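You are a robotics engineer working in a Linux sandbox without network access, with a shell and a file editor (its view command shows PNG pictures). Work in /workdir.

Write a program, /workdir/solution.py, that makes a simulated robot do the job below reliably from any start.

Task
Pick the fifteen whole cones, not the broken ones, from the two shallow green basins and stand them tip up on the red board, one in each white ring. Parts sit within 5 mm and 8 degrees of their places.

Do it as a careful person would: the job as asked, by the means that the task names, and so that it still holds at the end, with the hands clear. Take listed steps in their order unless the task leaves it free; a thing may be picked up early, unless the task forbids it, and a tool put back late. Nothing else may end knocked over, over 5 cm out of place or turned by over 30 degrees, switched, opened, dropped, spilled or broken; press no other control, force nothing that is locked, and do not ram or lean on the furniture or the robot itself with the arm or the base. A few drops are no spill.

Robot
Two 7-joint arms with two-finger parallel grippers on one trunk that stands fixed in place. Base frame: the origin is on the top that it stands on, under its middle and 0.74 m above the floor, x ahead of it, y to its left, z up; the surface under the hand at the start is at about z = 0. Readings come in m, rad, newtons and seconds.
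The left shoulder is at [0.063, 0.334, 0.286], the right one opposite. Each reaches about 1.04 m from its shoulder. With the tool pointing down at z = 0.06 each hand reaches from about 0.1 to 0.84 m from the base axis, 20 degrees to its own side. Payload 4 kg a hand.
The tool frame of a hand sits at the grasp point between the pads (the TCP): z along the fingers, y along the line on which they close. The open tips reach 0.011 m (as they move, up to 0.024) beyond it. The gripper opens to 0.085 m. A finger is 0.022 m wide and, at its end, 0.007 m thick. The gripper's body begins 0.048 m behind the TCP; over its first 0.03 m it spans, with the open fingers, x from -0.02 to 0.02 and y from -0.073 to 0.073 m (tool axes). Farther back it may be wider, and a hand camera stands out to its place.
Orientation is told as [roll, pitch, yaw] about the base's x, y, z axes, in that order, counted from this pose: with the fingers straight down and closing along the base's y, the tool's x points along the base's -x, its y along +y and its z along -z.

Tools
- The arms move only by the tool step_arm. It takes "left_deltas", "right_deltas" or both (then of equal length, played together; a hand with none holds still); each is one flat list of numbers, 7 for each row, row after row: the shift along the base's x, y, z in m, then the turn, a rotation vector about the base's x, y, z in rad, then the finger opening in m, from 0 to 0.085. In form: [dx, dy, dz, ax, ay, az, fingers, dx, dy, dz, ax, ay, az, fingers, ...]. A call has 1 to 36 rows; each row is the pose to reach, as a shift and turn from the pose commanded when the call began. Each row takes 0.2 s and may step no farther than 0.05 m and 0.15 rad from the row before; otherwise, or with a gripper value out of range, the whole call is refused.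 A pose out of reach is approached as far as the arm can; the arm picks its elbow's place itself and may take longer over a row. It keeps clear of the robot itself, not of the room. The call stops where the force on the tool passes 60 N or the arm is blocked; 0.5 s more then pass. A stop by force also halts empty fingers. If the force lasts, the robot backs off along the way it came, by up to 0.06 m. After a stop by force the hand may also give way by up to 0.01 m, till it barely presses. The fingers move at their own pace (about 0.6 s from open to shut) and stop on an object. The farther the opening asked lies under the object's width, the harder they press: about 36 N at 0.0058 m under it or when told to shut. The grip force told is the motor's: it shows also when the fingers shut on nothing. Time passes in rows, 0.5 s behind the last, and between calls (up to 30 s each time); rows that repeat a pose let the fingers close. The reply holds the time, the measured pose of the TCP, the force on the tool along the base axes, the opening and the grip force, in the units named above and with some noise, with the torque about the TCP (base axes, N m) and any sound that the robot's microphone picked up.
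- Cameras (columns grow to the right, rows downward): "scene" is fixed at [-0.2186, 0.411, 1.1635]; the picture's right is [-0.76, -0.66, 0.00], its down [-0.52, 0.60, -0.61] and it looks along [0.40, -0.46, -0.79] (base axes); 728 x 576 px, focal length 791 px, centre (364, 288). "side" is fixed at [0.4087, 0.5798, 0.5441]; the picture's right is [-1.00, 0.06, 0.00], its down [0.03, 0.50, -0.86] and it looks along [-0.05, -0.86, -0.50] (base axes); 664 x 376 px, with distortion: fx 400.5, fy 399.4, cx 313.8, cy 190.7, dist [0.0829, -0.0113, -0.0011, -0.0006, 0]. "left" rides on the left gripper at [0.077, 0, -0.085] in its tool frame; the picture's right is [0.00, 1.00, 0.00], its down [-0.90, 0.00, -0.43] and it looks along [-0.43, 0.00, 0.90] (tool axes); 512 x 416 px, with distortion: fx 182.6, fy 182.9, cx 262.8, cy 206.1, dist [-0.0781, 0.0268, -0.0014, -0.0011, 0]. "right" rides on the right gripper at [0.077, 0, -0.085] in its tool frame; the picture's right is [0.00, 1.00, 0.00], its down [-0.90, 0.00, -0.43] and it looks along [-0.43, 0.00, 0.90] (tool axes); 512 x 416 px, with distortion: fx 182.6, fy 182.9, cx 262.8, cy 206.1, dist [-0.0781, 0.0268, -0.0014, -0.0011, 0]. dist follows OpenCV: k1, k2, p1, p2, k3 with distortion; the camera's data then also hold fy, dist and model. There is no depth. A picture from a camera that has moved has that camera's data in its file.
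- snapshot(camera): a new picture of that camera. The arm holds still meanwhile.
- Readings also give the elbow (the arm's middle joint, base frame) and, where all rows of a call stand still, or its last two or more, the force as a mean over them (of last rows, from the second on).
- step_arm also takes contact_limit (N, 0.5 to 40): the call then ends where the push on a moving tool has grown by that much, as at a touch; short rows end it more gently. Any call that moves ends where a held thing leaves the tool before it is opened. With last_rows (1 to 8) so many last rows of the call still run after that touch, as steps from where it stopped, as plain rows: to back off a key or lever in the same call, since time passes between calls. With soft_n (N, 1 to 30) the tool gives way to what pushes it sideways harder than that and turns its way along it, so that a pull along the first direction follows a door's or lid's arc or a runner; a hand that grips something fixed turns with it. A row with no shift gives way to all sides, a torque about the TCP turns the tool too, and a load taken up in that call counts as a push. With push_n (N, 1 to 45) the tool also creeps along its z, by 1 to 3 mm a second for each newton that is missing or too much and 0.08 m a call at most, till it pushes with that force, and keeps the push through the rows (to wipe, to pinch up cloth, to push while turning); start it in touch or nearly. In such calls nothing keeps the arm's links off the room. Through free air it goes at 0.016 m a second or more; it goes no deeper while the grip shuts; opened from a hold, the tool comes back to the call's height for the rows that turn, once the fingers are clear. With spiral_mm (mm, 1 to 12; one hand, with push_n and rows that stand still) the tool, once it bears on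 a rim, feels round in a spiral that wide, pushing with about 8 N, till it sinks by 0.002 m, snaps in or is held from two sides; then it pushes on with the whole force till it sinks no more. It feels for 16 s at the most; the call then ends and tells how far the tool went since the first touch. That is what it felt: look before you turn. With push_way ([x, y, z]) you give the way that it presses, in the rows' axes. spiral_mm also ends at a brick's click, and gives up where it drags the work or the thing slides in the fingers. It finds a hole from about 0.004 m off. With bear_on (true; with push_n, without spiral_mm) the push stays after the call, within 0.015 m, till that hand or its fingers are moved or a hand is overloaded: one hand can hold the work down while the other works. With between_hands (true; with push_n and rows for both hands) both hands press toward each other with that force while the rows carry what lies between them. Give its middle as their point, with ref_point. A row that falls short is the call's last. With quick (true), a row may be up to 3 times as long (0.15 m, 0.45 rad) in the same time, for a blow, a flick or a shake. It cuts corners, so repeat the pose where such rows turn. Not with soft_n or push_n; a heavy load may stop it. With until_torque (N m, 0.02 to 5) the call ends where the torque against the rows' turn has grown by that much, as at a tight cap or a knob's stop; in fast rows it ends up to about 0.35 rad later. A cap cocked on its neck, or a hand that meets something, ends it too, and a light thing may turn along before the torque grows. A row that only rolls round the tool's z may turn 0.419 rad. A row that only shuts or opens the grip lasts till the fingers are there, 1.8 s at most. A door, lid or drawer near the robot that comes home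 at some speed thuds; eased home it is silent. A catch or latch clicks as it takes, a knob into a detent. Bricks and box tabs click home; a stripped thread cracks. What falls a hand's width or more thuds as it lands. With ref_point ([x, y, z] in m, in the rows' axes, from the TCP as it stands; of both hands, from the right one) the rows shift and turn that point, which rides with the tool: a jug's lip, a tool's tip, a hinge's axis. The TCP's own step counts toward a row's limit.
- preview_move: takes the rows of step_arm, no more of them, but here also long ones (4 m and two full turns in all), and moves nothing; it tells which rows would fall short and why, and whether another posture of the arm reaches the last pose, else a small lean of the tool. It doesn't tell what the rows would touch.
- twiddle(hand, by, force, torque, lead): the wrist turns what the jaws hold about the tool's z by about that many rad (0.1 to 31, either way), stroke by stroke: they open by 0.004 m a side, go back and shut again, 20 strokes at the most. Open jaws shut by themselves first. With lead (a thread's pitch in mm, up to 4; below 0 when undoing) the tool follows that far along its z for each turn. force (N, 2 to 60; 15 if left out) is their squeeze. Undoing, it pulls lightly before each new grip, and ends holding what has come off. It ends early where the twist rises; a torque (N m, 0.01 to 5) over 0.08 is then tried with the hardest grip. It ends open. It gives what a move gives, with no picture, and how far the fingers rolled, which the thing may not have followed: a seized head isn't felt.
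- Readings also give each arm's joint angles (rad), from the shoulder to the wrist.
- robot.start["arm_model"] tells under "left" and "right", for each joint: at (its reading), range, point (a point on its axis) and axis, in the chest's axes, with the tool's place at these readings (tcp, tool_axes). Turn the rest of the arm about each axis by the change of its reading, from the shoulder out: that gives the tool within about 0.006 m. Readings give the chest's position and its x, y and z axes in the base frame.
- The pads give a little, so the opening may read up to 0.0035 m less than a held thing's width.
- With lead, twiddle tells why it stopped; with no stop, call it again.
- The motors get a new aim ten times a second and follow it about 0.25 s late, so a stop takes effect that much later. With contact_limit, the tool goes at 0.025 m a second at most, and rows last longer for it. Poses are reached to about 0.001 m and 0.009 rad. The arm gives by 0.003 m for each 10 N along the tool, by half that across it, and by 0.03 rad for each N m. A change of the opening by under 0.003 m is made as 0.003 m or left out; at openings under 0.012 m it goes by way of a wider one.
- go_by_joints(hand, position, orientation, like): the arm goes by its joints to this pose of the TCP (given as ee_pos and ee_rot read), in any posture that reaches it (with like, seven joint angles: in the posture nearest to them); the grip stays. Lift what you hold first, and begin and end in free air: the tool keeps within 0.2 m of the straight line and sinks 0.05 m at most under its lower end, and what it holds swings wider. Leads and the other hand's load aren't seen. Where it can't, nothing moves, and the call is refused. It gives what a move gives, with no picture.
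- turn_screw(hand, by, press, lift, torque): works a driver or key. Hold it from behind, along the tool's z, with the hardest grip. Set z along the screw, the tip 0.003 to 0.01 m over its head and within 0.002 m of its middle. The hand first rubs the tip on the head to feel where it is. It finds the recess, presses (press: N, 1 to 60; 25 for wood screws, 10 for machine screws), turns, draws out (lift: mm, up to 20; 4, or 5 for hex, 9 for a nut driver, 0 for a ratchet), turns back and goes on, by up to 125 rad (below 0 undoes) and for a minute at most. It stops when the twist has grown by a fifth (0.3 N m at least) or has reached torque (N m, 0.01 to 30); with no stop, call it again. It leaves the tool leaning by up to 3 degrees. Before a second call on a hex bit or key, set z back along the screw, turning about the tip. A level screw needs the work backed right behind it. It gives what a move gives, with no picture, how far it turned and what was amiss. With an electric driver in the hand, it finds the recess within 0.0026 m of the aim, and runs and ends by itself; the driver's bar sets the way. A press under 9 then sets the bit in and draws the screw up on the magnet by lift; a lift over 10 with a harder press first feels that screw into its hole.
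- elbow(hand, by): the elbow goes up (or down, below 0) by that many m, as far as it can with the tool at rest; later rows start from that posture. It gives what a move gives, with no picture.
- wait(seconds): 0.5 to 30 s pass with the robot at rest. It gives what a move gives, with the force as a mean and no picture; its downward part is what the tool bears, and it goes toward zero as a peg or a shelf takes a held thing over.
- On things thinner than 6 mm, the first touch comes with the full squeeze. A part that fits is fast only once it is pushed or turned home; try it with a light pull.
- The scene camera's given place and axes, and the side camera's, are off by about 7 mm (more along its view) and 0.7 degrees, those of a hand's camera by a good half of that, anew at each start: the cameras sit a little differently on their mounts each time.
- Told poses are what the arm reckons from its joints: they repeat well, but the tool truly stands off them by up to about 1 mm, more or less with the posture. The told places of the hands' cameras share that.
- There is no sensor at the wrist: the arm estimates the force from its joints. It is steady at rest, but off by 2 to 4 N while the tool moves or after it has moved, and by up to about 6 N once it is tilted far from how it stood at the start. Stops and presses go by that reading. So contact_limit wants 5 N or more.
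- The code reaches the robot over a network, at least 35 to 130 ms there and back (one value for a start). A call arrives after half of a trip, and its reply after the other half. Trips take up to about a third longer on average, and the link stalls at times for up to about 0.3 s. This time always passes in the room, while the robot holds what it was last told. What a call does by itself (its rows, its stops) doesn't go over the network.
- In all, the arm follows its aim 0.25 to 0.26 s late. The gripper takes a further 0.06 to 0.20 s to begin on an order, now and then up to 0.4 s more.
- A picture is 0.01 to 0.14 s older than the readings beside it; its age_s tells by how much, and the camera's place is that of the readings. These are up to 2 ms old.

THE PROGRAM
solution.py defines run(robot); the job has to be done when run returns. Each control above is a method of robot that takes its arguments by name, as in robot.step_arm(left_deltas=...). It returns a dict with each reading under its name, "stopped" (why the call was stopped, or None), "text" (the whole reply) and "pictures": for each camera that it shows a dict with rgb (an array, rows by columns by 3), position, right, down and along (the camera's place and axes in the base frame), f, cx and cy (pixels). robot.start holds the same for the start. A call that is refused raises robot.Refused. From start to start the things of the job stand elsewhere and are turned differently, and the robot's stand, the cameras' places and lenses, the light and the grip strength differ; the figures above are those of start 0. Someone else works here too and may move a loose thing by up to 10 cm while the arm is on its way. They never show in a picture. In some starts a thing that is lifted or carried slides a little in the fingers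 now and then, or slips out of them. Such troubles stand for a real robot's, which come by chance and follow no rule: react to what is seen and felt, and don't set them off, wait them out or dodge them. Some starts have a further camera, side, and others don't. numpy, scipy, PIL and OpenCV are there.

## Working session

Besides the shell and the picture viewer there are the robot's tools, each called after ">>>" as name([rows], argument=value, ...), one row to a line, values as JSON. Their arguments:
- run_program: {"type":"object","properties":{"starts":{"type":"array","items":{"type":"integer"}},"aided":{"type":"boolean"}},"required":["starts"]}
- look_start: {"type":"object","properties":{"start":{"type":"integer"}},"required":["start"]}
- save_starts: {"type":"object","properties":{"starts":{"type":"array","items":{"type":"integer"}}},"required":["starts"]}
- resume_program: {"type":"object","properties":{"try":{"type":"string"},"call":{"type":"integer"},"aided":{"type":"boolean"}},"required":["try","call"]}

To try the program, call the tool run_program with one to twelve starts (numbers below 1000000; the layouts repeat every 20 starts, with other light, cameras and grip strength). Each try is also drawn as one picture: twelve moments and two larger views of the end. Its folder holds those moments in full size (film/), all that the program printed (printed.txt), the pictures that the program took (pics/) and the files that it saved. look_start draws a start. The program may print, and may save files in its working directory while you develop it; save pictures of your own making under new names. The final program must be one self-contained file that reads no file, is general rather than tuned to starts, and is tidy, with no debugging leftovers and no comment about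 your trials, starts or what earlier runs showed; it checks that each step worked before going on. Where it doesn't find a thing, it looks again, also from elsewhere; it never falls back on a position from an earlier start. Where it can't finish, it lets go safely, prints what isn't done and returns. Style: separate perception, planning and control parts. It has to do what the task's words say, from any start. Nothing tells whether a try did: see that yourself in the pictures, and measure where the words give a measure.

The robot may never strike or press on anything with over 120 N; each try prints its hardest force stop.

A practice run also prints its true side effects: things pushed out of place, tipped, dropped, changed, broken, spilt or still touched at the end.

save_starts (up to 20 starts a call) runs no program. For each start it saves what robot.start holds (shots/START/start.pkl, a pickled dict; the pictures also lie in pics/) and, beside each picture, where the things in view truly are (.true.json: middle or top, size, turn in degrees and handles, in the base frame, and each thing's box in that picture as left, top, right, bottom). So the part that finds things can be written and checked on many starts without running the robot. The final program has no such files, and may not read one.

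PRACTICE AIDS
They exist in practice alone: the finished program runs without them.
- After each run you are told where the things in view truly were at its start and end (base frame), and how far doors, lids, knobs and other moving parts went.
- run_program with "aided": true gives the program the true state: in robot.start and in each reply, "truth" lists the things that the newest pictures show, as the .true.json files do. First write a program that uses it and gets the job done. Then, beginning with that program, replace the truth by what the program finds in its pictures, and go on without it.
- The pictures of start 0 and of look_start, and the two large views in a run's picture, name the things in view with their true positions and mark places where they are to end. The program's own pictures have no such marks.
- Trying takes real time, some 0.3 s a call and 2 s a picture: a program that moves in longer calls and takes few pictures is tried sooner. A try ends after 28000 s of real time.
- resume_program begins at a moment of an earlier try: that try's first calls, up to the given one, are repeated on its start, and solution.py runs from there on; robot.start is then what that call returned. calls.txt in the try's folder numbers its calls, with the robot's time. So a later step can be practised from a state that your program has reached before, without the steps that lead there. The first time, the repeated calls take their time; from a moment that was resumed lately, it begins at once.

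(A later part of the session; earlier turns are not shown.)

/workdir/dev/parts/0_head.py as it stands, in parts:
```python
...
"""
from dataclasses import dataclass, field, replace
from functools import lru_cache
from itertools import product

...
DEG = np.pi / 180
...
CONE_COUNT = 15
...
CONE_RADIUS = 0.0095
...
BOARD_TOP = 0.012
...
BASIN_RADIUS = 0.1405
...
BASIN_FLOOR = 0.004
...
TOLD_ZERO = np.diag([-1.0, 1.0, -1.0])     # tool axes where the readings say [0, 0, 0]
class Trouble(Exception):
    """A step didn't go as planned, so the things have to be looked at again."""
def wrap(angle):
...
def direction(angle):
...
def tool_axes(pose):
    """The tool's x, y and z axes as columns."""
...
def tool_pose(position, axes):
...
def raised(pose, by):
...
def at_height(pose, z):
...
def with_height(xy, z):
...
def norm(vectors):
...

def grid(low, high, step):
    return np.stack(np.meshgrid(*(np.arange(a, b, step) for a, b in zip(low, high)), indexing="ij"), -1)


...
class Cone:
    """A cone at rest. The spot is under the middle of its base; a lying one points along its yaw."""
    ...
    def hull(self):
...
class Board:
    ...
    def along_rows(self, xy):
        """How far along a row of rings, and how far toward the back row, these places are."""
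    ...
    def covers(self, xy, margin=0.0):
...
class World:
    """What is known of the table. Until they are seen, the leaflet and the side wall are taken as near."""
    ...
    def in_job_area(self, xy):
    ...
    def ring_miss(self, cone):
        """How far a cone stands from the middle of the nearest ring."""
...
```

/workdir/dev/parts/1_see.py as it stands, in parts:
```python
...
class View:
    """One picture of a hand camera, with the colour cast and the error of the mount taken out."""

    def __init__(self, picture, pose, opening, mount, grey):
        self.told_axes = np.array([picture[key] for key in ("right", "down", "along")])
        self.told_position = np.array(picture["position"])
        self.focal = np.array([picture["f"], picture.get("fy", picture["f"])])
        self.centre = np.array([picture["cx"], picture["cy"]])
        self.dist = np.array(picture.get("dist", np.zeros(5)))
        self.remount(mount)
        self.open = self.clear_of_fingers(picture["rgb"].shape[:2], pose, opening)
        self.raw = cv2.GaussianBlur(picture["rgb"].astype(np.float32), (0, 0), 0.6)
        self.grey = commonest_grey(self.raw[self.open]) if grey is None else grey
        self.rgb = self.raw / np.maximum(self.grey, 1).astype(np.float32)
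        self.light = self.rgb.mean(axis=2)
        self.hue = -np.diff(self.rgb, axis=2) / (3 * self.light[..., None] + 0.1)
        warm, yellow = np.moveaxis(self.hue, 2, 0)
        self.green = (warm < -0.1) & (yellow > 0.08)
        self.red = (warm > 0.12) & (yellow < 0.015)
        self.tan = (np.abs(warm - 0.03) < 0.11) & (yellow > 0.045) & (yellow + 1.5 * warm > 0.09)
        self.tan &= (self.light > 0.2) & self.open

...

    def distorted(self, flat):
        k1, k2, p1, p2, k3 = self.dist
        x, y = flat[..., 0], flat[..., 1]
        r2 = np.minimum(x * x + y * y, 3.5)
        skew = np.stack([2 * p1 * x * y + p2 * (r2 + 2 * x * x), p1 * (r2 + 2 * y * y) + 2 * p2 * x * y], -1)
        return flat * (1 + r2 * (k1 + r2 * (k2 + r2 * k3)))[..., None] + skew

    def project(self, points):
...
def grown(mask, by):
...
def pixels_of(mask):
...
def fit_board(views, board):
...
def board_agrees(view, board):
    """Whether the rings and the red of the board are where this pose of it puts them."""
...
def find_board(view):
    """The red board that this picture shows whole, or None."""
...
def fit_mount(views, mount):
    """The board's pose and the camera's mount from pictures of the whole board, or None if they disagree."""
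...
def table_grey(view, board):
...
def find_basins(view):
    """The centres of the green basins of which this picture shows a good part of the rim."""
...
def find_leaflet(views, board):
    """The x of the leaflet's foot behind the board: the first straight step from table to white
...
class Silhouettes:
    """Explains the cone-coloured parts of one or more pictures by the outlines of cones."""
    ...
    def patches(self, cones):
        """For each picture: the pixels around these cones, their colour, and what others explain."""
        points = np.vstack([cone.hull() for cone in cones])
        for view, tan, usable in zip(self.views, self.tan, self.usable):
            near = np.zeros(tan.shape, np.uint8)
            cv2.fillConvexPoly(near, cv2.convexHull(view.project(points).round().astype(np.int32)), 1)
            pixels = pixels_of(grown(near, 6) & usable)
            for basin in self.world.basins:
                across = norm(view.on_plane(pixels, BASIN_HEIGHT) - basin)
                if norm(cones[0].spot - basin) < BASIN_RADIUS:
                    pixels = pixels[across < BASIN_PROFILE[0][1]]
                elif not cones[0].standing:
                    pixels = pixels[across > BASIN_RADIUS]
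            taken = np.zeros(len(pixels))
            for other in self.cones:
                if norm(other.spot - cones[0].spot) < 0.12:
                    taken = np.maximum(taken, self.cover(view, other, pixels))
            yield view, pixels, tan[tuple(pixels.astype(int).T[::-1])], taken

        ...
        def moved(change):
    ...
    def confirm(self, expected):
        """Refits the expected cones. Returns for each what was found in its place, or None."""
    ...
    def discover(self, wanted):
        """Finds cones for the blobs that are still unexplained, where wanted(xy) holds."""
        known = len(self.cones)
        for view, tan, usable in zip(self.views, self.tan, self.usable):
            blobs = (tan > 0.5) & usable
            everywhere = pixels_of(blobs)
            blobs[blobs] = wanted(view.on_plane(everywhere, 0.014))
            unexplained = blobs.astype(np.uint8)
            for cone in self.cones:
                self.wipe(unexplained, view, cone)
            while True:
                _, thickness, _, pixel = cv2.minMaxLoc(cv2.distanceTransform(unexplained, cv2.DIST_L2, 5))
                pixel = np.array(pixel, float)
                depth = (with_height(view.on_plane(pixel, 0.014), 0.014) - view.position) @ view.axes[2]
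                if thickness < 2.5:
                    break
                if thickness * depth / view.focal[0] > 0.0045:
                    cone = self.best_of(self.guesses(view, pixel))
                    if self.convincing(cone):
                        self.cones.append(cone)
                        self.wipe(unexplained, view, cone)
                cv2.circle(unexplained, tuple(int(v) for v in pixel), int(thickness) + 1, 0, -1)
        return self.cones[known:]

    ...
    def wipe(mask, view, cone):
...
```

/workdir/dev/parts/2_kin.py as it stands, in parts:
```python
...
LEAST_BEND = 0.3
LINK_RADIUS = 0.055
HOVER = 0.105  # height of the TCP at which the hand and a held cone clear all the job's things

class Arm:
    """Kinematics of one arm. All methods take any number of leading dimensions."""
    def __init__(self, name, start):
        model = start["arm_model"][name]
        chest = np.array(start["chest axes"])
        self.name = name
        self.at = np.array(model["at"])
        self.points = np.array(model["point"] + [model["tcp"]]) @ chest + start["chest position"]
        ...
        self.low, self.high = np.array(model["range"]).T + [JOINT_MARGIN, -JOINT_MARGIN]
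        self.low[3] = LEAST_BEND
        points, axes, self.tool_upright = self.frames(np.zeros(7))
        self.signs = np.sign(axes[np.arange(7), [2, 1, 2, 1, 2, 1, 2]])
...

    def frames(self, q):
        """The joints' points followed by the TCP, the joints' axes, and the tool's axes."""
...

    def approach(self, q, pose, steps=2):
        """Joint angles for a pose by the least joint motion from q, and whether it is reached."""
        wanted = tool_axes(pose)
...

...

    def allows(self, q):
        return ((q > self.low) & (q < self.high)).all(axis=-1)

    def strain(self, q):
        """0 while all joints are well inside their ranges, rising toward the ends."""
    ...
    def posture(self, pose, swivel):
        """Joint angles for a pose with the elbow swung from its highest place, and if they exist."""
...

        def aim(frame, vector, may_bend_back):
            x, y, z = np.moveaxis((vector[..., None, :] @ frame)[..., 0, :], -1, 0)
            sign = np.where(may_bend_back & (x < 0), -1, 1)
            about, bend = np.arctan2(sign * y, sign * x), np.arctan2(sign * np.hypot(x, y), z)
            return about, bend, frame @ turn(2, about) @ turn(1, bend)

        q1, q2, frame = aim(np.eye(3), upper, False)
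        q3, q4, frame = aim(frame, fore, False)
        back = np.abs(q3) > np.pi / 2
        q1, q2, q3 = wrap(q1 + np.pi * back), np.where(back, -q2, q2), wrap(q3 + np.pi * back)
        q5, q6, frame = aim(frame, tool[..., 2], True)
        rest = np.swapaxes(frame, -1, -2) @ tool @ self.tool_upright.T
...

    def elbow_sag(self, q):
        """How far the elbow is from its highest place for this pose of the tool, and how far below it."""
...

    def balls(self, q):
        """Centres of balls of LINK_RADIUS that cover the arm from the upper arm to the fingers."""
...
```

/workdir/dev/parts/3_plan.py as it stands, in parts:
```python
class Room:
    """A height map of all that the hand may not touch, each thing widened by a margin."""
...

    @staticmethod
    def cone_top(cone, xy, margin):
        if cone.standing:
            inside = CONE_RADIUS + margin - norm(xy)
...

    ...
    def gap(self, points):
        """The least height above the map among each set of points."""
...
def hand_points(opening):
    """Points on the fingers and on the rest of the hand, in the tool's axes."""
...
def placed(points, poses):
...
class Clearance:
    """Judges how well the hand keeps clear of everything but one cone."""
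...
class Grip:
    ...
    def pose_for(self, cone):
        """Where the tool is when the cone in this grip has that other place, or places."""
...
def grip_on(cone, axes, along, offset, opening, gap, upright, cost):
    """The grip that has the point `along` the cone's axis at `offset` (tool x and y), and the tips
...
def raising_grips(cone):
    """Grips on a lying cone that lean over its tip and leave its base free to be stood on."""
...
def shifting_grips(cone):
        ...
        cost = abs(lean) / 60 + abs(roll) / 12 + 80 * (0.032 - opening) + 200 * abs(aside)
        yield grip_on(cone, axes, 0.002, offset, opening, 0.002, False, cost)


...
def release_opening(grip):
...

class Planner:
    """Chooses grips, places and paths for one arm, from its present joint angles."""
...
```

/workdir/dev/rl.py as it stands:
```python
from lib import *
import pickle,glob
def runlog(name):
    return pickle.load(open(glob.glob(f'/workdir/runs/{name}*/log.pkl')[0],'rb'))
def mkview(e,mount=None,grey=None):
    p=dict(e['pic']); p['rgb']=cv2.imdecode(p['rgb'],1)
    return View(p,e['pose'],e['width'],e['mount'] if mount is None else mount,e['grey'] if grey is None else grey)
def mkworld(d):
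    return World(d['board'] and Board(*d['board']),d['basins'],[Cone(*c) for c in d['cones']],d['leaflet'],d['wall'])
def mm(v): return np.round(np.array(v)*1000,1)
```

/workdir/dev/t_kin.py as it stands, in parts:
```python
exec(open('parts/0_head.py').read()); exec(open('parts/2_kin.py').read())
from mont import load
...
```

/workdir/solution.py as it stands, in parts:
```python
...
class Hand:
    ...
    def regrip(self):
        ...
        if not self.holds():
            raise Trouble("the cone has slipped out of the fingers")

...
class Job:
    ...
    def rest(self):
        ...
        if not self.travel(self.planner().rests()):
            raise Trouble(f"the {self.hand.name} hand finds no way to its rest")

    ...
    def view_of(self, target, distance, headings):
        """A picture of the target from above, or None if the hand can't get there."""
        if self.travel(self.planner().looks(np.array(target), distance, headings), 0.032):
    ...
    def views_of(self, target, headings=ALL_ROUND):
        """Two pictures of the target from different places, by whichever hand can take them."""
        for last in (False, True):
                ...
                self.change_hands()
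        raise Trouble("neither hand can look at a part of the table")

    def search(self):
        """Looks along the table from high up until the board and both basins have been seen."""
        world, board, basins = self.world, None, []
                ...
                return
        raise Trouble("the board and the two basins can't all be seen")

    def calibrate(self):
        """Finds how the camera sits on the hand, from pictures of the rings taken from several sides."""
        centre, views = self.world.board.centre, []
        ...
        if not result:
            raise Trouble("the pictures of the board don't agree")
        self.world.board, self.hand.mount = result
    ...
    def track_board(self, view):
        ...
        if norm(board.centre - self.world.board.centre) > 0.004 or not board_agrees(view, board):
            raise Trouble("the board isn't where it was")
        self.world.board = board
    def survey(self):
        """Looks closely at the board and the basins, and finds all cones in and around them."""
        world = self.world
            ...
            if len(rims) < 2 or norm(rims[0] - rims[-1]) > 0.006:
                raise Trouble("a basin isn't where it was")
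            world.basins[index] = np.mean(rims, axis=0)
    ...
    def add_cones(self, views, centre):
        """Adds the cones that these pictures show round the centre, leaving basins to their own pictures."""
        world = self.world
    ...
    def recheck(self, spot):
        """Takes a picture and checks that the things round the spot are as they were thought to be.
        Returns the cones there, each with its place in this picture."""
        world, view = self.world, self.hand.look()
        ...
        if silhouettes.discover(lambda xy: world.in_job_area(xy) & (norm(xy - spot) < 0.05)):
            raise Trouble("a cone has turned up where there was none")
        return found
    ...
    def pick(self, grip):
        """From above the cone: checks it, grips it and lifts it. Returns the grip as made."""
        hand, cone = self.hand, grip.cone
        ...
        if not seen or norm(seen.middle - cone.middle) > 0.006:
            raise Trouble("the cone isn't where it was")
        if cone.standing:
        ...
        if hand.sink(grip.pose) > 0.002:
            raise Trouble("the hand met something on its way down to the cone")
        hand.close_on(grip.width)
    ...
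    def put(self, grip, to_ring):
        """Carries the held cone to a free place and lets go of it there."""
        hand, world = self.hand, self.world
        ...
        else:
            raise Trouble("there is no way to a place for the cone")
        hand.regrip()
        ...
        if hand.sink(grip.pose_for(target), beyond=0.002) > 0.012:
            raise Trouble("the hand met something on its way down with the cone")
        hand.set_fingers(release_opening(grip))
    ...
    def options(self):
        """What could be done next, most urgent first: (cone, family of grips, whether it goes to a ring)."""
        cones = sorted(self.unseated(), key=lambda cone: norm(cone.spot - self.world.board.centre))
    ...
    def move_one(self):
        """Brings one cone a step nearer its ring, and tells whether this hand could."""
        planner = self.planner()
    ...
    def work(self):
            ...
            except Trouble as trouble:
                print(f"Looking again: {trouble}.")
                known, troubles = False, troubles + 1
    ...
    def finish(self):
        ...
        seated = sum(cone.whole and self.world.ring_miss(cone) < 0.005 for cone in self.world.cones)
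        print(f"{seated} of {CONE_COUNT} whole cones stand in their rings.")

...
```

```bash
cd /workdir/dev && cp -r parts parts_old && python3 - <<'EOF'
def cut(s,a,b):
    i=s.index(a); j=s.index(b,i); return s[:i]+s[j:]
def sub(s,a,b):
    assert s.count(a)==1,(a,s.count(a)); return s.replace(a,b)
s=open('parts/2_kin.py').read()
s=cut(s,'    def approach(','    def allows(')
s=cut(s,'    def elbow_sag(','    def balls(')
s=sub(s,'''        def aim(frame, vector, may_bend_back):
            x, y, z = np.moveaxis((vector[..., None, :] @ frame)[..., 0, :], -1, 0)
            sign = np.where(may_bend_back & (x < 0), -1, 1)
            about, bend = np.arctan2(sign * y, sign * x), np.arctan2(sign * np.hypot(x, y), z)
''','''        def aim(frame, vector):
            x, y, z = np.moveaxis((vector[..., None, :] @ frame)[..., 0, :], -1, 0)
            about, bend = np.arctan2(y, x), np.arctan2(np.hypot(x, y), z)
''')
s=s.replace('upper, False)','upper)').replace('fore, False)','fore)').replace('tool[..., 2], True)','tool[..., 2])')
s=sub(s,'''        self.low[3] = LEAST_BEND
        points, axes, self.tool_upright''','''        self.low[[3, 5]] = LEAST_BEND
        points, axes, self.tool_upright''')
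s=sub(s,'HOVER = 0.105','HOVER = 0.11')
s=sub(s,'''    def allows(self, q):''','''    def pose(self, q):
        points, _, tool = self.frames(q)
        return tool_pose(points[..., 7, :], tool)

    def allows(self, q):''')
open('parts/2_kin.py','w').write(s)

s=open('parts/3_plan.py').read()
s=s[:s.index('class Planner:')]
s=sub(s,'''        yield grip_on(cone, axes, 0.002, offset, opening, 0.002, False, cost)
''','''        yield grip_on(cone, axes, 0.002, offset, opening, 0.002, False, cost)
''')
s+='''def hovering(pose):
    return at_height(pose, np.maximum(pose[..., 2], HOVER))


class Planner:
    """Chooses grips, places and routes for one arm. A route is a list of stops, each a pose with its
    joint angles, between which the joints move evenly. It ends hovering over the pose that it is for."""
    SWIVELS = np.array([0, 0.35, -0.35, 0.7, -0.7])
    DETOURS = np.array([(0, lift, 0, fold, 0, -lift - fold, 0) for lift, fold in (
        (0, 0), (-0.08, 0.03), (-0.2, 0.1), (-0.25, 0.4), (0.05, -0.35), (-0.45, 0.3), (-0.55, 0.7), (-0.2, -0.3))])
    BALL_SKIN = LINK_RADIUS * np.array([(0, 0, -1), (1, 0, -0.5), (-1, 0, -0.5), (0, 1, -0.5), (0, -1, -0.5)])
    UNDER_LOAD = np.array([(x, y, -0.03) for x, y in product((-0.02, 0, 0.02), repeat=2)])

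    def __init__(self, arm, q, world, other_balls, failures=()):
        self.arm, self.q, self.world = arm, q, world
        self.other_balls, self.failures = other_balls, failures
        self.room = Room(world, 0.012)

    # --- postures and routes ---

    def arm_blocked(self, q):
        """Whether the arm comes too near the room, the other arm or its own column."""
        balls = self.arm.balls(q)
        skin = (balls[..., 3:10, None, :] + self.BALL_SKIN).reshape(q.shape[:-1] + (-1, 3))
        to_other = norm(balls[..., None, :] - self.other_balls).min(axis=(-1, -2))
        hand = balls[..., 8:, :] - self.arm.shoulder
        at_column = ((norm(hand[..., :2]) < 0.14) & (hand[..., 2] < 0.12)).any(axis=-1)
        return (self.room.gap(skin) < 0.01) | (to_other < 2.6 * LINK_RADIUS) | at_column

    def hand_blocked(self, poses):
        """Whether the hand or what it may hold comes too near the room for a move through the air."""
        fingers, body = hand_points(0.035)
        points = placed(np.vstack([fingers[::7], body[::2]]), poses)
        return np.minimum(self.room.gap(points), self.room.gap(poses[..., None, :3] + self.UNDER_LOAD)) < 0.016

    def postures(self, poses):
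        """For each pose, the best joint angles to hover over it and their cost; infinite if there are none."""
        q, fine = self.arm.posture(np.stack([hovering(poses), poses])[:, :, None], self.SWIVELS)
        fine = fine.all(axis=0)
        fine[fine] = ~self.arm_blocked(q[:, fine]).any(axis=0)
        cost = self.arm.strain(q).max(axis=0) + self.SWIVELS ** 2 + 0.4 * np.abs(q[0] - self.q).max(axis=-1)
        cost = np.where(fine, cost, np.inf)
        return q[0, np.arange(len(poses)), cost.argmin(axis=1)], cost.min(axis=1)

    def route(self, pose, q, loaded):
        """The best free route to this posture, directly or by one detour, or None."""
        vias = (self.q + q) / 2 + self.DETOURS
        legs = np.stack([np.linspace(self.q, vias, 16, axis=1), np.linspace(vias, q, 16, axis=1)], axis=1)
        tracks = legs.reshape(len(vias), -1, 7)
        paths = self.arm.pose(tracks)
        hit = self.arm_blocked(tracks) | self.hand_blocked(paths)
        hit[:, :10] &= ~np.logical_and.accumulate(hit[:, :10], axis=1)
        fine = ~hit.any(axis=1) & self.arm.allows(vias)
        fine[0] &= self.runs_straight(paths[0])
        fine[1:] &= self.runs_straight(paths[1:, :16]) & self.runs_straight(paths[1:, 16:])
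        cost = norm(self.DETOURS)
        if loaded:
            standing = np.reshape([cone.spot for cone in self.world.cones if cone.standing], (-1, 2))
            cost = cost + 3 * (norm(paths[..., None, :2] - standing) < 0.04).any(axis=-1).mean(axis=-1)
        best = np.where(fine, cost, np.inf).argmin()
        if not fine[best]:
            return None
        return [(paths[best, 16], vias[best])] * bool(best) + [(hovering(pose), q)]

    @staticmethod
    def runs_straight(path):
        """Whether a path keeps as near to a straight line as the robot asks of a move by the joints."""
        line = np.linspace(path[..., 0, :3], path[..., -1, :3], path.shape[-2], axis=-2)
        dip = line[..., 2].min(axis=-1) - path[..., 2].min(axis=-1)
        return (norm(path[..., :3] - line).max(axis=-1) < 0.18) & (dip < 0.04)

    def choices(self, poses, costs, room_cost, loaded=False):
        """The poses that are in reach and have room, best first: (index, route)."""
        if not len(poses):
            return
        q, awkwardness = self.postures(poses)
        costs = costs + awkwardness
        for failed in self.failures:
            costs += 2 * ((norm(poses[:, :3] - failed[:3]) < 0.01) & (norm(wrap(poses[:, 3:] - failed[3:])) < 0.15))
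        order = ranked(costs)
        for batch in np.split(order, np.arange(200, len(order), 200)) if len(order) else ():
            for index in batch[ranked(costs[batch] + room_cost(batch))][:20]:
                if route := self.route(poses[index], q[index], loaded):
                    yield index, route

    def routes(self, poses, costs):
        """Routes to poses in free air, best first."""
        choices = self.choices(poses, costs, lambda batch: np.where(self.hand_blocked(poses[batch]), np.inf, 0))
        return (route for _, route in choices)

    def looks(self, target, distance, headings):
        """Routes to poses from which the camera sees the target from above."""
        tilts = np.array([(0, 0), (0, 15), (0, -15), (15, 0), (-15, 0), (0, 27), (0, -27)]) * DEG
        poses = np.array([(0, 0, 0, heading, *tilt) for heading in headings for tilt in tilts])
        poses[:, :3] = with_height(target, 0.0) - tool_axes(poses) @ [0.065, 0, distance - 0.085]
        return self.routes(hovering(poses), 7 * norm(poses[:, 4:]))

    def rests(self):
        """Routes to poses in which the hand is high up and out of the way."""
        side = np.sign(self.arm.shoulder[1])
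        angles = np.array(list(product(side * np.array([45, 25, 0]) * DEG, np.arange(8) * 45 * DEG)))
        xy = self.arm.shoulder[:2] + 0.26 * direction(angles[:, 0])
        poses = np.column_stack([with_height(xy, 0.4), angles[:, 1], np.zeros((len(xy), 2))])
        return self.routes(poses, -3 * side * angles[:, 0])

    # --- grips and places ---

    def picks(self, cone, family, to_ring):
        """Grips on the cone with which it can be taken to a place, and the routes to them, best first."""
        grips = [grip for grip in family(cone) if grip]
        poses, clearance = np.array([grip.pose for grip in grips]), Clearance(self.world, cone)

        def room_cost(batch):
            return np.concatenate([clearance.cost(poses[i:i + 1], grips[i].opening) for i in batch])

        choices = self.choices(poses, np.array([grip.cost for grip in grips]), room_cost)
        for index, route in islice(choices, 6):
            onward = copy(self)
            onward.q = route[-1][1]
            if next(onward.places(grips[index], to_ring, clearance), None):
                yield grips[index], route

    def free_spots(self, held):
        """Spots of the bare table near the board with room round them."""
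        world = self.world
        y = world.board.centre[1]
        spots = grid((0.14, y - 0.3), (world.leaflet - 0.035, y + 0.3), 0.02).reshape(-1, 2)
        free = world.in_job_area(spots) & ~world.board.covers(spots, 0.04)
        for basin in world.basins:
            free &= norm(spots - basin) > BASIN_RADIUS + 0.04
        for cone in world.cones:
            free &= (norm(spots - cone.middle[:2]) > 0.06) | (cone is held)
        return spots[free]

    def free_rings(self, held):
        rings = self.world.board.rings
        others = [cone.hull()[:, :2] for cone in self.world.cones if cone is not held]
        return rings[norm(rings[:, None] - np.vstack(others + [(9, 9)])).min(axis=1) > CONE_RADIUS + 0.008]

    def places(self, grip, to_ring, clearance):
        """Where to put a held cone down and the routes there, best first."""
        world, source = self.world, grip.cone
        spots = self.free_rings(source) if to_ring else self.free_spots(source)
        if not to_ring:
            preference = 3 * norm(spots - source.spot) + 3 * norm(spots - world.board.centre)
            preference += 20 * np.clip(np.abs(norm(spots - self.arm.shoulder[:2]) - 0.42) - 0.2, 0, None)
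        elif source.floor == BOARD_TOP:
            preference = 150 * norm(spots - source.spot)
        else:
            along, back = world.board.along_rows(spots)
            preference = 10 * along - 150 * back
        yaws = np.arange(24) * 15 * DEG + (world.board.yaw + source.yaw - grip.pose[3]) * to_ring
        spots, yaws, costs = np.repeat(spots, 24, axis=0), np.tile(yaws, len(spots)), np.repeat(preference, 24)
        if not grip.upright:
            spots = spots - 0.02 * direction(yaws)
        targets = Cone(spots, BOARD_TOP if to_ring else 0.0, grip.upright, yaws)
        needs = [(grip.pose_for(targets), release_opening(grip))]
        if not grip.upright:
            following = next(raising_grips(source))
            needs.append((following.pose_for(targets), following.opening))
            costs = costs + self.postures(needs[1][0])[1]

        def room_cost(batch):
            return sum(clearance.cost(poses[batch], opening) for poses, opening in needs)

        for index, route in self.choices(needs[0][0], costs, room_cost, loaded=True):
            yield replace(targets, spot=spots[index], yaw=yaws[index]), route
'''
open('parts/3_plan.py','w').write(s)

s=open('parts/0_head.py').read()
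s=sub(s,'from dataclasses','from copy import copy\nfrom dataclasses')
s=sub(s,'import product','import islice, product')
s=sub(s,'def grid(low','''def ranked(costs):
    """The indices of the finite costs, lowest first."""
    return np.argsort(costs)[:np.isfinite(costs).sum()]


def grid(low''')
open('parts/0_head.py','w').write(s)

s=open('parts/1_see.py').read()
s=sub(s,'def __init__(self, picture, pose, opening, mount, grey):','def __init__(self, picture, pose, opening, mount, grey, load=None):')
s=sub(s,'''        self.raw = cv2.G''','''        if load is not None:
            self.open &= ~grown(self.outline(pose[:3] + load @ tool_axes(pose).T), 14)
        self.raw = cv2.G''')
s=sub(s,'''    def distorted(self''','''    def outline(self, points):
        """Mask of the convex body with these points."""
        corners = cv2.convexHull(self.project(points).round().astype(np.int32))
        return cv2.fillConvexPoly(np.zeros(self.open.shape, np.uint8), corners, 1) > 0

    def distorted(self''')
s=sub(s,'''            near = np.zeros(tan.shape, np.uint8)
            cv2.fillConvexPoly(near, cv2.convexHull(view.project(points).round().astype(np.int32)), 1)
            pixels = pixels_of(grown(near, 6) & usable)
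''','''            pixels = pixels_of(grown(view.outline(points), 6) & usable)
''')
s=s.replace('self.wipe(unexplained, view, cone)','unexplained[view.outline(cone.hull())] = 0')
s=s[:s.index('\n    @staticmethod\n    def wipe')]
open('parts/1_see.py','w').write(s)
EOF
cat > parts/4_hand.py <<'EOF'

# =============================================================================================
# Control: one hand's moves, grips and pictures
# =============================================================================================

SQUEEZE = 0.0035  # how far the opening asked lies under the cone's width


class Hand:
    """Drives one arm and checks that each move and grip came out as asked."""

    def __init__(self, robot, name):
        self.robot, self.name = robot, name
        self.arm = Arm(name, robot.start)
        self.reading = robot.start
        self.asked = min(self.width, 0.085)
        self.grip = None  # the grip on the cone that is held
        self.mount, self.grey, self.calibrated = np.zeros(6), None, False

    def read(self, key):
        return np.array(self.reading[f"{self.name}_{key}"])

    @property
    def pose(self):
        axes = Rotation.from_euler("xyz", self.read("ee_rot")).as_matrix() @ TOLD_ZERO
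        return tool_pose(self.read("ee_pos"), axes)

    @property
    def q(self):
        return self.read("joint angles")

    @property
    def width(self):
        return float(self.read("grip_width"))

    def look(self):
        picture = self.robot.snapshot(camera=self.name)["pictures"][self.name]
        load = self.grip and (self.grip.cone.hull() - self.grip.pose[:3]) @ tool_axes(self.grip.pose)
        return View(picture, self.pose, self.width, self.mount, self.grey, load)

    def arrived(self, goal):
        if self.reading["stopped"]:
            raise Trouble(f"the {self.name} hand was stopped on its way ({self.reading['stopped']})")
        if norm(self.pose[:3] - goal[:3]) > 0.006:
            raise Trouble(f"the {self.name} hand fell short of its way")

    def follow(self, route):
        """Follows a route by the joints, and tells whether the robot agreed to it."""
        for pose, q in route:
            orientation = Rotation.from_matrix(tool_axes(pose) @ TOLD_ZERO.T).as_euler("xyz")
            try:
                self.reading = self.robot.go_by_joints(hand=self.name, position=pose[:3].tolist(),
                                                       orientation=orientation.tolist(), like=q.tolist())
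            except self.robot.Refused as refusal:
                if pose is not route[0][0]:
                    raise Trouble(f"the {self.name} hand can't go on ({refusal})")
                return False
            self.arrived(pose)
        return True

    def step(self, poses, **options):
        """Moves through poses near the present one, and tells whether the robot stopped short."""
        here = self.pose
        turns = Rotation.from_matrix(tool_axes(poses) @ tool_axes(here).T).as_rotvec()
        rows = np.column_stack([poses[:, :3] - here[:3], turns, np.full(len(poses), self.asked)])
        self.reading = self.robot.step_arm(**{f"{self.name}_deltas": rows.ravel().tolist()}, **options)
        return bool(self.reading["stopped"])

    def rise(self, height=HOVER):
        here = self.pose
        if here[2] < height - 0.005:
            heights = np.r_[here[2] + 0.003, np.arange(here[2] + 0.012, height, 0.025), height]
            self.step(at_height(here, np.minimum(heights, height)))
            self.arrived(at_height(here, height))

    def sink(self, goal, beyond=0.0):
        """Goes straight down to the goal, or a little beyond, until something is touched.
        Returns how far above the goal the tool ended."""
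        for limit in (6, 8):
            above = self.pose[2] - goal[2]
            slow = np.arange(min(above - 0.001, 2 * beyond), -beyond - 1e-6, -0.001) if beyond else [0.0]
            heights = np.r_[np.arange(above - 0.001, slow[0], -0.01), slow] if len(slow) else [-beyond]
            touched = self.step(raised(goal, np.array(heights)), contact_limit=limit)
            if not touched or self.pose[2] - goal[2] < 0.004:
                break
        return self.pose[2] - goal[2]

    def set_fingers(self, opening):
        if opening != self.asked:
            self.asked = opening
            self.step(self.pose[None])

    def holds(self):
        return self.width > self.asked + 0.0007 and self.read("finger_force") > 4

    def close_on(self, grip):
        self.set_fingers(grip.width - SQUEEZE)
        if not self.holds() or self.width > grip.width + 0.004:
            width = self.width
            self.set_fingers(grip.opening)
            raise Trouble(f"the fingers closed to {width:.4f} m, not on a cone of {grip.width:.4f} m")
        self.grip = grip

    def keep_hold(self):
        """Follows up on a cone that has slid to a thinner place, and tells whether it is still held."""
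        if self.grip and self.read("finger_force") < 12:
            self.set_fingers(max(self.width - SQUEEZE, 0.0))
        if not self.holds():
            self.grip = None
        return bool(self.grip)

    def release(self):
        self.set_fingers(release_opening(self.grip))
        self.grip = None

EOF
cat > parts/5_job.py <<'EOF'

# =============================================================================================
# The job: look, choose the next cone, move it, and check the result
# =============================================================================================

SEATED = 0.003  # a standing cone this near the middle of a ring is left alone
MOST_MOVES = 120
MOST_SURVEYS = 40
ALL_ROUND = np.arange(12) * 30 * DEG
SIDEWAYS = np.array([70, 90, 110, -70, -90, -110]) * DEG


class Job:
    def __init__(self, robot):
        self.robot = robot
        self.hand, self.idle = Hand(robot, "left"), Hand(robot, "right")
        self.world = World(wall=min(self.idle.pose[1], self.idle.arm.shoulder[1]) - 0.16)
        self.failures = []    # tool poses at which something went wrong
        self.located = False  # whether the board and the basins are thought to be where they were last seen
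        self.moves = 0

    # --- getting about ---

    def planner(self):
        hand, idle = self.hand, self.idle
        return Planner(hand.arm, hand.q, self.world, idle.arm.balls(idle.q), self.failures)

    def travel(self, routes):
        """Follows the first of the routes that the robot agrees to, and tells whether there was one."""
        return any(self.hand.follow(route) for route in islice(routes, 6))

    def rest(self):
        self.hand.rise()
        if not self.travel(self.planner().rests()):
            raise Trouble(f"the {self.hand.name} hand finds no way to its rest")

    def change_hands(self):
        self.rest()
        self.hand, self.idle = self.idle, self.hand
        if self.hand.asked > 0.06:
            self.hand.set_fingers(0.032)
        if self.world.board and not self.hand.calibrated:
            self.calibrate()

    # --- looking ---

    def view_of(self, target, distance, headings):
        """A picture of the target from above, or None if the hand can't get there."""
        if self.travel(self.planner().looks(np.array(target), distance, headings)):
            return self.hand.look()
        return None

    def views_of(self, target, headings=ALL_ROUND):
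        """Two pictures of the target from different places, by whichever hand can take them."""
        for last in (False, True):
            views = [self.view_of(target + (shift, 0), 0.28, headings) for shift in (-0.04, 0.04)]
            if all(views):
                return views
            if not last:
                self.change_hands()
        raise Trouble("neither hand can look at a part of the table")

    def search(self):
        """Looks along the table from high up until the board and both basins have been seen."""
        world, board, basins = self.world, None, []
        middle = world.board.centre[1] if world.board else -0.2
        for shift in (0, -0.15, 0.15, -0.3, 0.3, 0.45):
            view = self.view_of((0.32, middle + shift), 0.38, np.array([0, 0.3, -0.3, np.pi]))
            if not view:
                continue
            if not board and (board := find_board(view)):
                self.hand.grey = table_grey(view, board)
            basins += [new for new in find_basins(view) if all(norm(new - old) > BASIN_RADIUS for old in basins)]
            if board and len(basins) >= 2:
                world.board, world.basins = board, sorted(basins, key=lambda basin: norm(basin - board.centre))[:2]
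                world.wall = min(world.wall, min(basin[1] for basin in world.basins) - 0.21)
                return
        raise Trouble("the board and the two basins can't all be seen")

    def calibrate(self):
        """Finds how the camera sits on the hand, from pictures of the rings taken from several sides."""
        centre, views = self.world.board.centre, []
        line = centre - self.hand.arm.shoulder[:2]
        for turned, shift, distance in ((90, 0.04, 0.3), (90, -0.03, 0.26), (0, 0, 0.24), (-90, -0.03, 0.26), (-90, 0.04, 0.3)):
            heading = np.arctan2(line[1], line[0]) + turned * DEG
            view = self.view_of(centre + (shift, 0), distance, heading + np.array([0, 0.3, -0.3]))
            if view and self.hand.grey is None:
                self.hand.grey = table_grey(view, self.world.board)
            views += [view] if view else []
        result = fit_mount(views, self.hand.mount)
        if not result:
            raise Trouble("the pictures of the board don't agree")
        self.world.board, self.hand.mount = result
        self.hand.calibrated = True

    def track_board(self, view):
        board = fit_board([view], self.world.board)
        if norm(board.centre - self.world.board.centre) > 0.004 or not board_agrees(view, board):
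            raise Trouble("the board isn't where it was")
        self.world.board = board

    def survey(self):
        """Looks closely at the board and the basins, and finds all cones in and around them."""
        world = self.world
        if not self.located:
            self.search()
        self.located = False
        if not self.hand.calibrated:
            self.calibrate()
        views = self.views_of(world.board.centre, SIDEWAYS)
        board = fit_board(views, world.board)
        if not all(board_agrees(view, board) for view in views):
            raise Trouble("the board isn't where it was")
        world.board, world.leaflet = board, find_leaflet(views, board)
        areas = [(board.centre, views)]
        for index in np.argsort([norm(basin - self.hand.arm.shoulder[:2]) for basin in world.basins]):
            views = self.views_of(world.basins[index])
            rims = [rim for view in views for rim in find_basins(view) if norm(rim - world.basins[index]) < 0.05]
            if len(rims) < 2 or norm(rims[0] - rims[-1]) > 0.006:
                raise Trouble("a basin isn't where it was")
            world.basins[index] = np.mean(rims, axis=0)
            areas.append((world.basins[index], views))
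        world.cones, self.located = [], True
        for centre, views in areas:
            self.add_cones(views, centre)

    def add_cones(self, views, centre):
        """Adds the cones that these pictures show round the centre, leaving basins to their own pictures."""
        world = self.world

        def wanted(xy):
            elsewhere = [norm(xy - basin) < BASIN_RADIUS for basin in world.basins if basin is not centre]
            return world.in_job_area(xy) & (norm(xy - centre) < 0.22) & ~np.any(elsewhere, axis=0)

        silhouettes = Silhouettes(views, world)
        silhouettes.cones = list(world.cones)
        world.cones += silhouettes.discover(wanted)

    def recheck(self, spot):
        """Takes a picture and checks that the things round the spot are as they were thought to be.
        Returns the cones there, each with its place in this picture."""
        world, view = self.world, self.hand.look()
        if world.board.covers(spot):
            self.track_board(view)
        silhouettes = Silhouettes([view], world)
        found = silhouettes.confirm([cone for cone in world.cones if norm(cone.middle[:2] - spot) < 0.11])
        if silhouettes.discover(lambda xy: world.in_job_area(xy) & (norm(xy - spot) < 0.05)):
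            raise Trouble("a cone has turned up where there was none")
        return found

    # --- moving cones ---

    def update(self, old, new):
        self.world.cones[:] = [cone for cone in self.world.cones if cone is not old] + ([new] if new else [])

    def pick(self, grip):
        """From above the cone: checks it, grips it and lifts it."""
        hand, cone = self.hand, grip.cone
        hand.set_fingers(grip.opening)
        seen = self.recheck(cone.middle[:2])[cone]
        if not seen or norm(seen.middle - cone.middle) > 0.006:
            raise Trouble("the cone isn't where it was")
        if cone.standing:
            grip = replace(grip, cone=seen, pose=grip.pose_for(seen))
        if hand.sink(grip.pose) > 0.002:
            raise Trouble("the hand met something on its way down to the cone")
        hand.close_on(grip)
        self.update(cone, None)
        hand.rise()

    def put(self):
        """Carries the held cone to a free place and lets go of it there."""
        hand, world, grip = self.hand, self.world, self.hand.grip
        to_ring = grip.cone.standing
        for target, route in islice(self.planner().places(grip, to_ring, Clearance(world)), 6):
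            if hand.keep_hold() and hand.follow(route):
                break
        else:
            raise Trouble("there is no way to a place for the cone")
        if not hand.keep_hold():
            raise Trouble("the cone has slipped out of the fingers")
        if to_ring:
            self.track_board(hand.look())
            target.spot = min(world.board.rings, key=lambda ring: norm(ring - target.spot))
        if hand.sink(grip.pose_for(target), beyond=0.002) > 0.012:
            raise Trouble("the hand met something on its way down with the cone")
        hand.release()
        self.update(None, target)
        hand.rise()
        if grip.upright == grip.cone.standing:
            seen = self.recheck(target.spot)[target]
            if not seen:
                raise Trouble("the cone isn't where it was put")
            self.update(target, seen)

    def unseated(self):
        return [cone for cone in self.world.cones if cone.whole and self.world.ring_miss(cone) > SEATED]

    def options(self):
        """What could be done next, most urgent first: (cone, family of grips, whether it goes to a ring)."""
        cones = sorted(self.unseated(), key=lambda cone: norm(cone.spot - self.world.board.centre))
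        yield from ((cone, steep_grips, True) for cone in cones if cone.standing)
        for floor, family in product((BOARD_TOP, 0.0, BASIN_FLOOR), (raising_grips, shifting_grips)):
            yield from ((cone, family, False) for cone in cones if not cone.standing and cone.floor == floor)

    def move_one(self):
        """Brings one cone a step nearer its ring, and tells whether this hand could."""
        planner = self.planner()
        for cone, family, to_ring in self.options():
            for grip, route in planner.picks(cone, family, to_ring):
                if self.hand.follow(route):
                    self.moves += 1
                    self.failures.append(grip.pose)
                    self.pick(grip)
                    self.put()
                    self.failures.pop()
                    return True
        return False

    def move_all(self):
        """Moves cones for as long as either hand can, and tells whether any was moved."""
        before = self.moves
        if self.idle.grip:
            self.change_hands()
        if self.hand.grip:
            self.moves += 1
            self.put()
        while self.unseated() and self.moves < MOST_MOVES:
            if not self.move_one():
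                self.change_hands()
                if not self.move_one():
                    break
        return self.moves > before

    def work(self):
        for _ in range(MOST_SURVEYS):
            try:
                self.hand.keep_hold()
                self.hand.rise()
                if not self.world.board and self.hand.name == "left":
                    self.change_hands()
                self.survey()
                if not self.move_all():
                    return
            except Trouble as trouble:
                print(f"Looking again: {trouble}.")

    def finish(self):
        self.rest()
        seated = sum(cone.whole and self.world.ring_miss(cone) < 0.005 for cone in self.world.cones)
        print(f"{seated} of {CONE_COUNT} whole cones stand in their rings.")


def run(robot):
    job = Job(robot)
    job.work()
    job.finish()
EOF
cat > t_plan.py <<'EOF'
from rl import *
from mont import load
import time,sys,os
def sim(name,verbose=False,W=None):
    L=runlog(name); e=[e for e in L if e['kind']=='world'][0]; W=W or mkworld(e['world']); s=load(int(name.split('start')[1])%20)
    arms={h:Arm(h,s) for h in('left','right')}; q=dict(e['q']); hand=e['hand']; out=[]; vias=0
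    def planner():
        o='left' if hand=='right' else 'right'
        return Planner(arms[hand],q[hand],W,arms[o].balls(q[o]))
    def go(route):
        t=0
        for p,qq in route: t+=.5+2.9*np.abs(qq-q[hand]).max(); q[hand]=qq
        return t
    class J: world=W; failures=[]
    J.unseated=lambda: Job.unseated(J); T=0; swapped=False; tmax=0
    while J.unseated():
        t0=time.time(); P=planner(); done=False
        for cone,fam,ring in Job.options(J):
            r=next(P.picks(cone,fam,ring),None)
            if r:
                g,route=r; T+=go(route); W.cones.remove(cone); n1=len(route)
                r=next(planner().places(g,ring,Clearance(W)),None)
                if not r: out.append('NOPLACE'); return out
                tgt,route=r; T+=go(route); W.cones.append(tgt); done=True
                out.append({'ra':'R','st':'.','sh':'T','le':'E'}[fam.__name__[:2]]) 
                if verbose: print(hand,fam.__name__[:5],mm(cone.spot),(g.pose[3:]/DEG).round(),round(g.cost,2),'->',mm(tgt.spot),(route[-1][0][3:]/DEG).round(),n1,len(route),q[hand].round(1),round(time.time()-t0,1))
                break
        tmax=max(tmax,time.time()-t0)
        if done: swapped=False
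        else:
            if swapped: out.append(f'STUCK {[(mm(c.spot),round(c.yaw/DEG)) for c in J.unseated()]}'); break
            go(next(planner().rests())); hand='left' if hand=='right' else 'right'; swapped=True; out.append('|'+hand[0])
        if len(out)>int(os.environ.get('N',60)): break
    return ''.join(out),round(T),round(tmax,1)
if __name__=='__main__':
    for n in sys.argv[1:]: t=time.time(); print(n,sim(n,len(sys.argv)==2),round(time.time()-t),flush=True)
EOF
python3 t_plan.py 008_start20
```

```text
Traceback (most recent call last):
  File "/workdir/dev/t_plan.py", line 36, in <module>
    for n in sys.argv[1:]: t=time.time(); print(n,sim(n,len(sys.argv)==2),round(time.time()-t),flush=True)
                                                  ~~~^^^^^^^^^^^^^^^^^^^^
  File "/workdir/dev/t_plan.py", line 19, in sim
    r=next(P.picks(cone,fam,ring),None)
  File "/tmp/sol_dev.py", line 927, in picks
    for index, route in islice(choices, 6):
                        ~~~~~~^^^^^^^^^^^^
  File "/tmp/sol_dev.py", line 886, in choices
    q, awkwardness = self.postures(poses)
                     ~~~~~~~~~~~~~^^^^^^^
  File "/tmp/sol_dev.py", line 850, in postures
    fine[fine] = ~self.arm_blocked(q[:, fine]).any(axis=0)
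                  ~~~~~~~~~~~~~~~~^^^^^^^^^^^^
  File "/tmp/sol_dev.py", line 834, in arm_blocked
    skin = (balls[..., 3:10, None, :] + self.BALL_SKIN).reshape(q.shape[:-1] + (-1, 3))
ValueError: cannot reshape array of size 0 into shape (2,0,newaxis,3)
```

```bash
cd /workdir/dev && python3 - <<'EOF'
s=open('parts/3_plan.py').read()
s=s.replace('''        skin = (balls[..., 3:10, None, :] + self.BALL_SKIN).reshape(q.shape[:-1] + (-1, 3))
''','''        to_room = self.room.gap(balls[..., 3:10, None, :] + self.BALL_SKIN).min(axis=-1)
''').replace("return (self.room.gap(skin) < 0.01) |","return (to_room < 0.01) |")
open('parts/3_plan.py','w').write(s)
EOF
python3 t_plan.py 008_start20
```

```text
right raisi [220.3 -12.1] [74.  0. 40.] 0 -> [ 220.  -139.2] [165.  -0. -59.] 1 2 [-0.   0.9 -0.4  1.8 -0.2  1.3  2.6] 0.7
right steep [ 220.  -139.2] [-135.    0.  -10.] 0.67 -> [ 387.1 -339.1] [120.   0. -10.] 1 1 [-0.2  0.4 -0.   2.1 -0.2  0.8  2.4] 0.3
right raisi [ 264.6 -560.9] [-79.   0.  35.] 0.2 -> [ 140.  -119.2] [150.  -0. -64.] 1 2 [-0.4  1.1 -0.8  2.2 -0.1  0.9  2.4] 0.9
right steep [ 140.  -119.2] [-165.    0.  -20.] 1.33 -> [ 387.1 -299.1] [105.   0. -20.] 1 1 [-0.2  0.5 -0.   2.1 -0.4  0.8  2.4] 0.3
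right raisi [ 329.3 -575.5] [-14.   0.  35.] 0.2 -> [ 140.  -119.2] [150.  -0. -64.] 1 2 [-0.4  1.1 -0.8  2.2 -0.1  0.9  2.4] 0.8
right steep [ 140.  -119.2] [-165.    0.  -20.] 1.33 -> [ 387.  -259.1] [120.   0. -20.] 1 1 [-0.1  0.5 -0.   2.  -0.4  0.9  2.5] 0.3
right raisi [293.4  98.6] [-51.   0.  35.] 0.2 -> [ 160.  -119.2] [135.  -0. -64.] 1 2 [ 0.6  1.1  0.8  2.3 -1.   1.6 -2.7] 1.0
right steep [ 160.  -119.2] [45.  0. 10.] 0.67 -> [ 386.9 -219.1] [30. -0. 10.] 2 1 [-0.1  0.6 -0.6  1.9  0.4  0.9 -0.3] 0.3
right raisi [ 173.4 -585.1] [ 4.  0. 40.] 0 -> [ 220.  -179.2] [135.  -0. -59.] 2 2 [-0.7  1.  -0.9  2.1 -0.1  1.   2.3] 1.0
right steep [ 220.  -179.2] [-135.    0.  -10.] 0.67 -> [ 386.8 -179.1] [-180.    0.  -10.] 1 1 [-0.1  0.6 -0.6  1.9  0.3  0.9  2.4] 0.3
right raisi [ 275.7 -639.5] [-105.    0.   35.] 0.2 -> [ 160.  -139.2] [135.   0. -64.] 1 2 [ 0.5  1.1  0.8  2.3 -0.9  1.6 -2.6] 1.2
right steep [ 160.  -139.2] [-135.    0.  -10.] 0.67 -> [ 347.1 -339.2] [-165.    0.  -10.] 1 1 [ 0.6  0.5  0.7  2.1 -0.4  0.8 -2.5] 0.3
right shift [325.5 -25.7] [ 12. -11.  -0.] 0.92 -> [ 437.3 -109.2] [-32. -11.  -0.] 1 1 [ 0.6  0.6 -0.   1.6  0.1  1.  -1.2] 1.6
right raisi [ 437.3 -109.2] [150.   0.  40.] 0 -> [ 220.  -159.2] [135.  -0. -59.] 1 2 [-0.7  1.  -0.9  2.1 -0.1  0.9  2.3] 0.5
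right steep [ 220.  -159.2] [-135.    0.  -10.] 0.67 -> [ 347.1 -299.2] [-180.    0.  -10.] 1 1 [-0.5  0.5 -0.7  2.1  0.4  0.8  2.6] 0.3
right shift [ 269.6 -520.5] [108.   0. -15.] 0.25 -> [ 420.  -439.2] [ 90.  -0. -15.] 1 1 [-0.5  0.5 -0.   1.9 -0.3  0.8  2.3] 1.6
right raisi [ 420.  -439.2] [90.  0. 40.] 0 -> [ 220.  -159.2] [135.   0. -59.] 1 2 [-0.7  1.  -0.9  2.1 -0.1  0.9  2.3] 0.5
right steep [ 220.  -159.2] [-135.    0.  -10.] 0.67 -> [ 347.  -259.2] [-180.    0.  -10.] 1 1 [-0.3  0.5 -0.7  2.1  0.4  0.8  2.5] 0.3
right shift [313.7  22.2] [-180.    0.    0.] 0.0 -> [ 434.1 -113.3] [135.   0.   0.] 1 1 [ 0.1  0.6 -0.6  1.8  0.5  0.8  1.4] 1.6
right raisi [ 434.1 -113.3] [135.   0.  40.] 0 -> [ 220.  -119.2] [135.  -0. -59.] 1 2 [-0.6  1.  -0.9  2.1 -0.2  0.9  2.3] 0.6
right steep [ 220.  -119.2] [-135.    0.  -10.] 0.67 -> [ 346.9 -219.2] [-180.    0.  -10.] 1 1 [-0.2  0.5 -0.7  2.1  0.3  0.8  2.4] 0.3
right shift [378.6  36.1] [-130.    6.    0.] 1.22 -> [ 437.3 -109.2] [149.   6.   0.] 1 1 [ 0.6  0.6 -0.   1.7  0.1  0.9  2. ] 1.5
right raisi [ 437.3 -109.2] [150.   0.  40.] 0 -> [ 200.  -119.2] [150.  -0. -59.] 1 2 [-0.4  1.  -0.8  2.  -0.1  1.   2.3] 0.5
right steep [ 200.  -119.2] [-120.    0.  -10.] 0.67 -> [ 346.8 -179.2] [-165.    0.  -10.] 1 1 [-0.   0.5 -0.7  2.   0.4  0.9  2.6] 0.3
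right shift [ 227.8 -538.2] [-24.  -0.  15.] 0.25 -> [ 410.  -401.8] [60. -0. 15.] 2 1 [-0.   0.5 -0.   2.   0.3  0.8  0.8] 1.3
right raisi [ 410.  -401.8] [-120.    0.   40.] 0 -> [ 460.  -339.2] [ 60.  -0. -59.] 1 2 [-1.4  1.  -0.9  2.1 -0.6  0.5  2.4] 0.5
right steep [ 460.  -339.2] [150.   0.  -0.] 0.0 -> [ 307.1 -339.2] [-165.    0.    0.] 2 2 [-1.   0.6 -1.4  2.4  0.9  0.8  2.4] 0.3
right shift [362.7  76.7] [91. -6.  0.] 0.5 -> [450.  -96.5] [121.  -6.   0.] 2 1 [ 0.1  0.6 -0.6  1.9  0.5  0.7  1.1] 1.2
right raisi [450.  -96.5] [120.   0.  40.] 0 -> [ 220.  -159.2] [120.   0. -59.] 1 2 [-0.9  1.  -0.9  2.3 -0.2  0.7  2.3] 0.5
right steep [ 220.  -159.2] [-135.    0.  -10.] 0.67 -> [ 307.1 -299.2] [-180.    0.  -10.] 1 1 [-0.5  0.4 -0.8  2.2  0.4  0.8  2.6] 0.2
right shift [ 321.1 -619.9] [98.  0. -0.] 0.0 -> [ 440.  -399.2] [90.  0.  0.] 1 1 [-0.7  0.5 -0.7  2.   0.5  0.8  1.3] 1.2
right raisi [ 440.  -399.2] [-90.   0.  40.] 0 -> [ 460.  -339.2] [ 60.  -0. -59.] 1 1 [-1.4  1.  -0.9  2.1 -0.6  0.5  2.4] 0.6
right steep [ 460.  -339.2] [150.   0.  -0.] 0.0 -> [ 307.  -259.2] [-180.    0.    0.] 2 2 [-0.7  0.6 -1.4  2.4  0.9  0.8  1.8] 0.3
right shift [252.  106.9] [105.   0.   0.] 0.0 -> [ 430.  -116.5] [120.  -0.  -0.] 1 1 [ 0.1  0.6 -0.6  1.9  0.5  0.8  1.1] 1.1
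right raisi [ 430.  -116.5] [120.   0.  40.] 0 -> [ 160.  -119.2] [150.   0. -59.] 1 2 [-0.4  1.  -0.9  2.2 -0.1  0.9  2.3] 0.6
right steep [ 160.  -119.2] [-135.    0.  -10.] 0.67 -> [ 306.9 -219.2] [-165.    0.  -10.] 1 1 [-0.2  0.5 -0.8  2.2  0.4  0.8  2.6] 0.2
right shift [328.1 142.2] [174. -11.   0.] 1.4 -> [477.3 -49.2] [152. -11.   0.] 1 1 [ 0.2  0.6 -0.6  1.8  0.4  0.7  1.7] 1.1
right raisi [477.3 -49.2] [150.   0.  40.] 0 -> [ 160.  -119.2] [150.  -0. -59.] 1 2 [-0.4  1.  -0.9  2.2 -0.1  0.9  2.3] 0.5
right steep [ 160.  -119.2] [-135.    0.  -10.] 0.67 -> [ 306.8 -179.2] [-165.    0.  -10.] 1 1 [-0.   0.5 -0.7  2.1  0.4  0.8  2.5] 0.3
008_start20 ('R.R.R.R.R.R.TR.TR.TR.TR.TR.TR.TR.TR.TR.', 329, 1.6) 27
```

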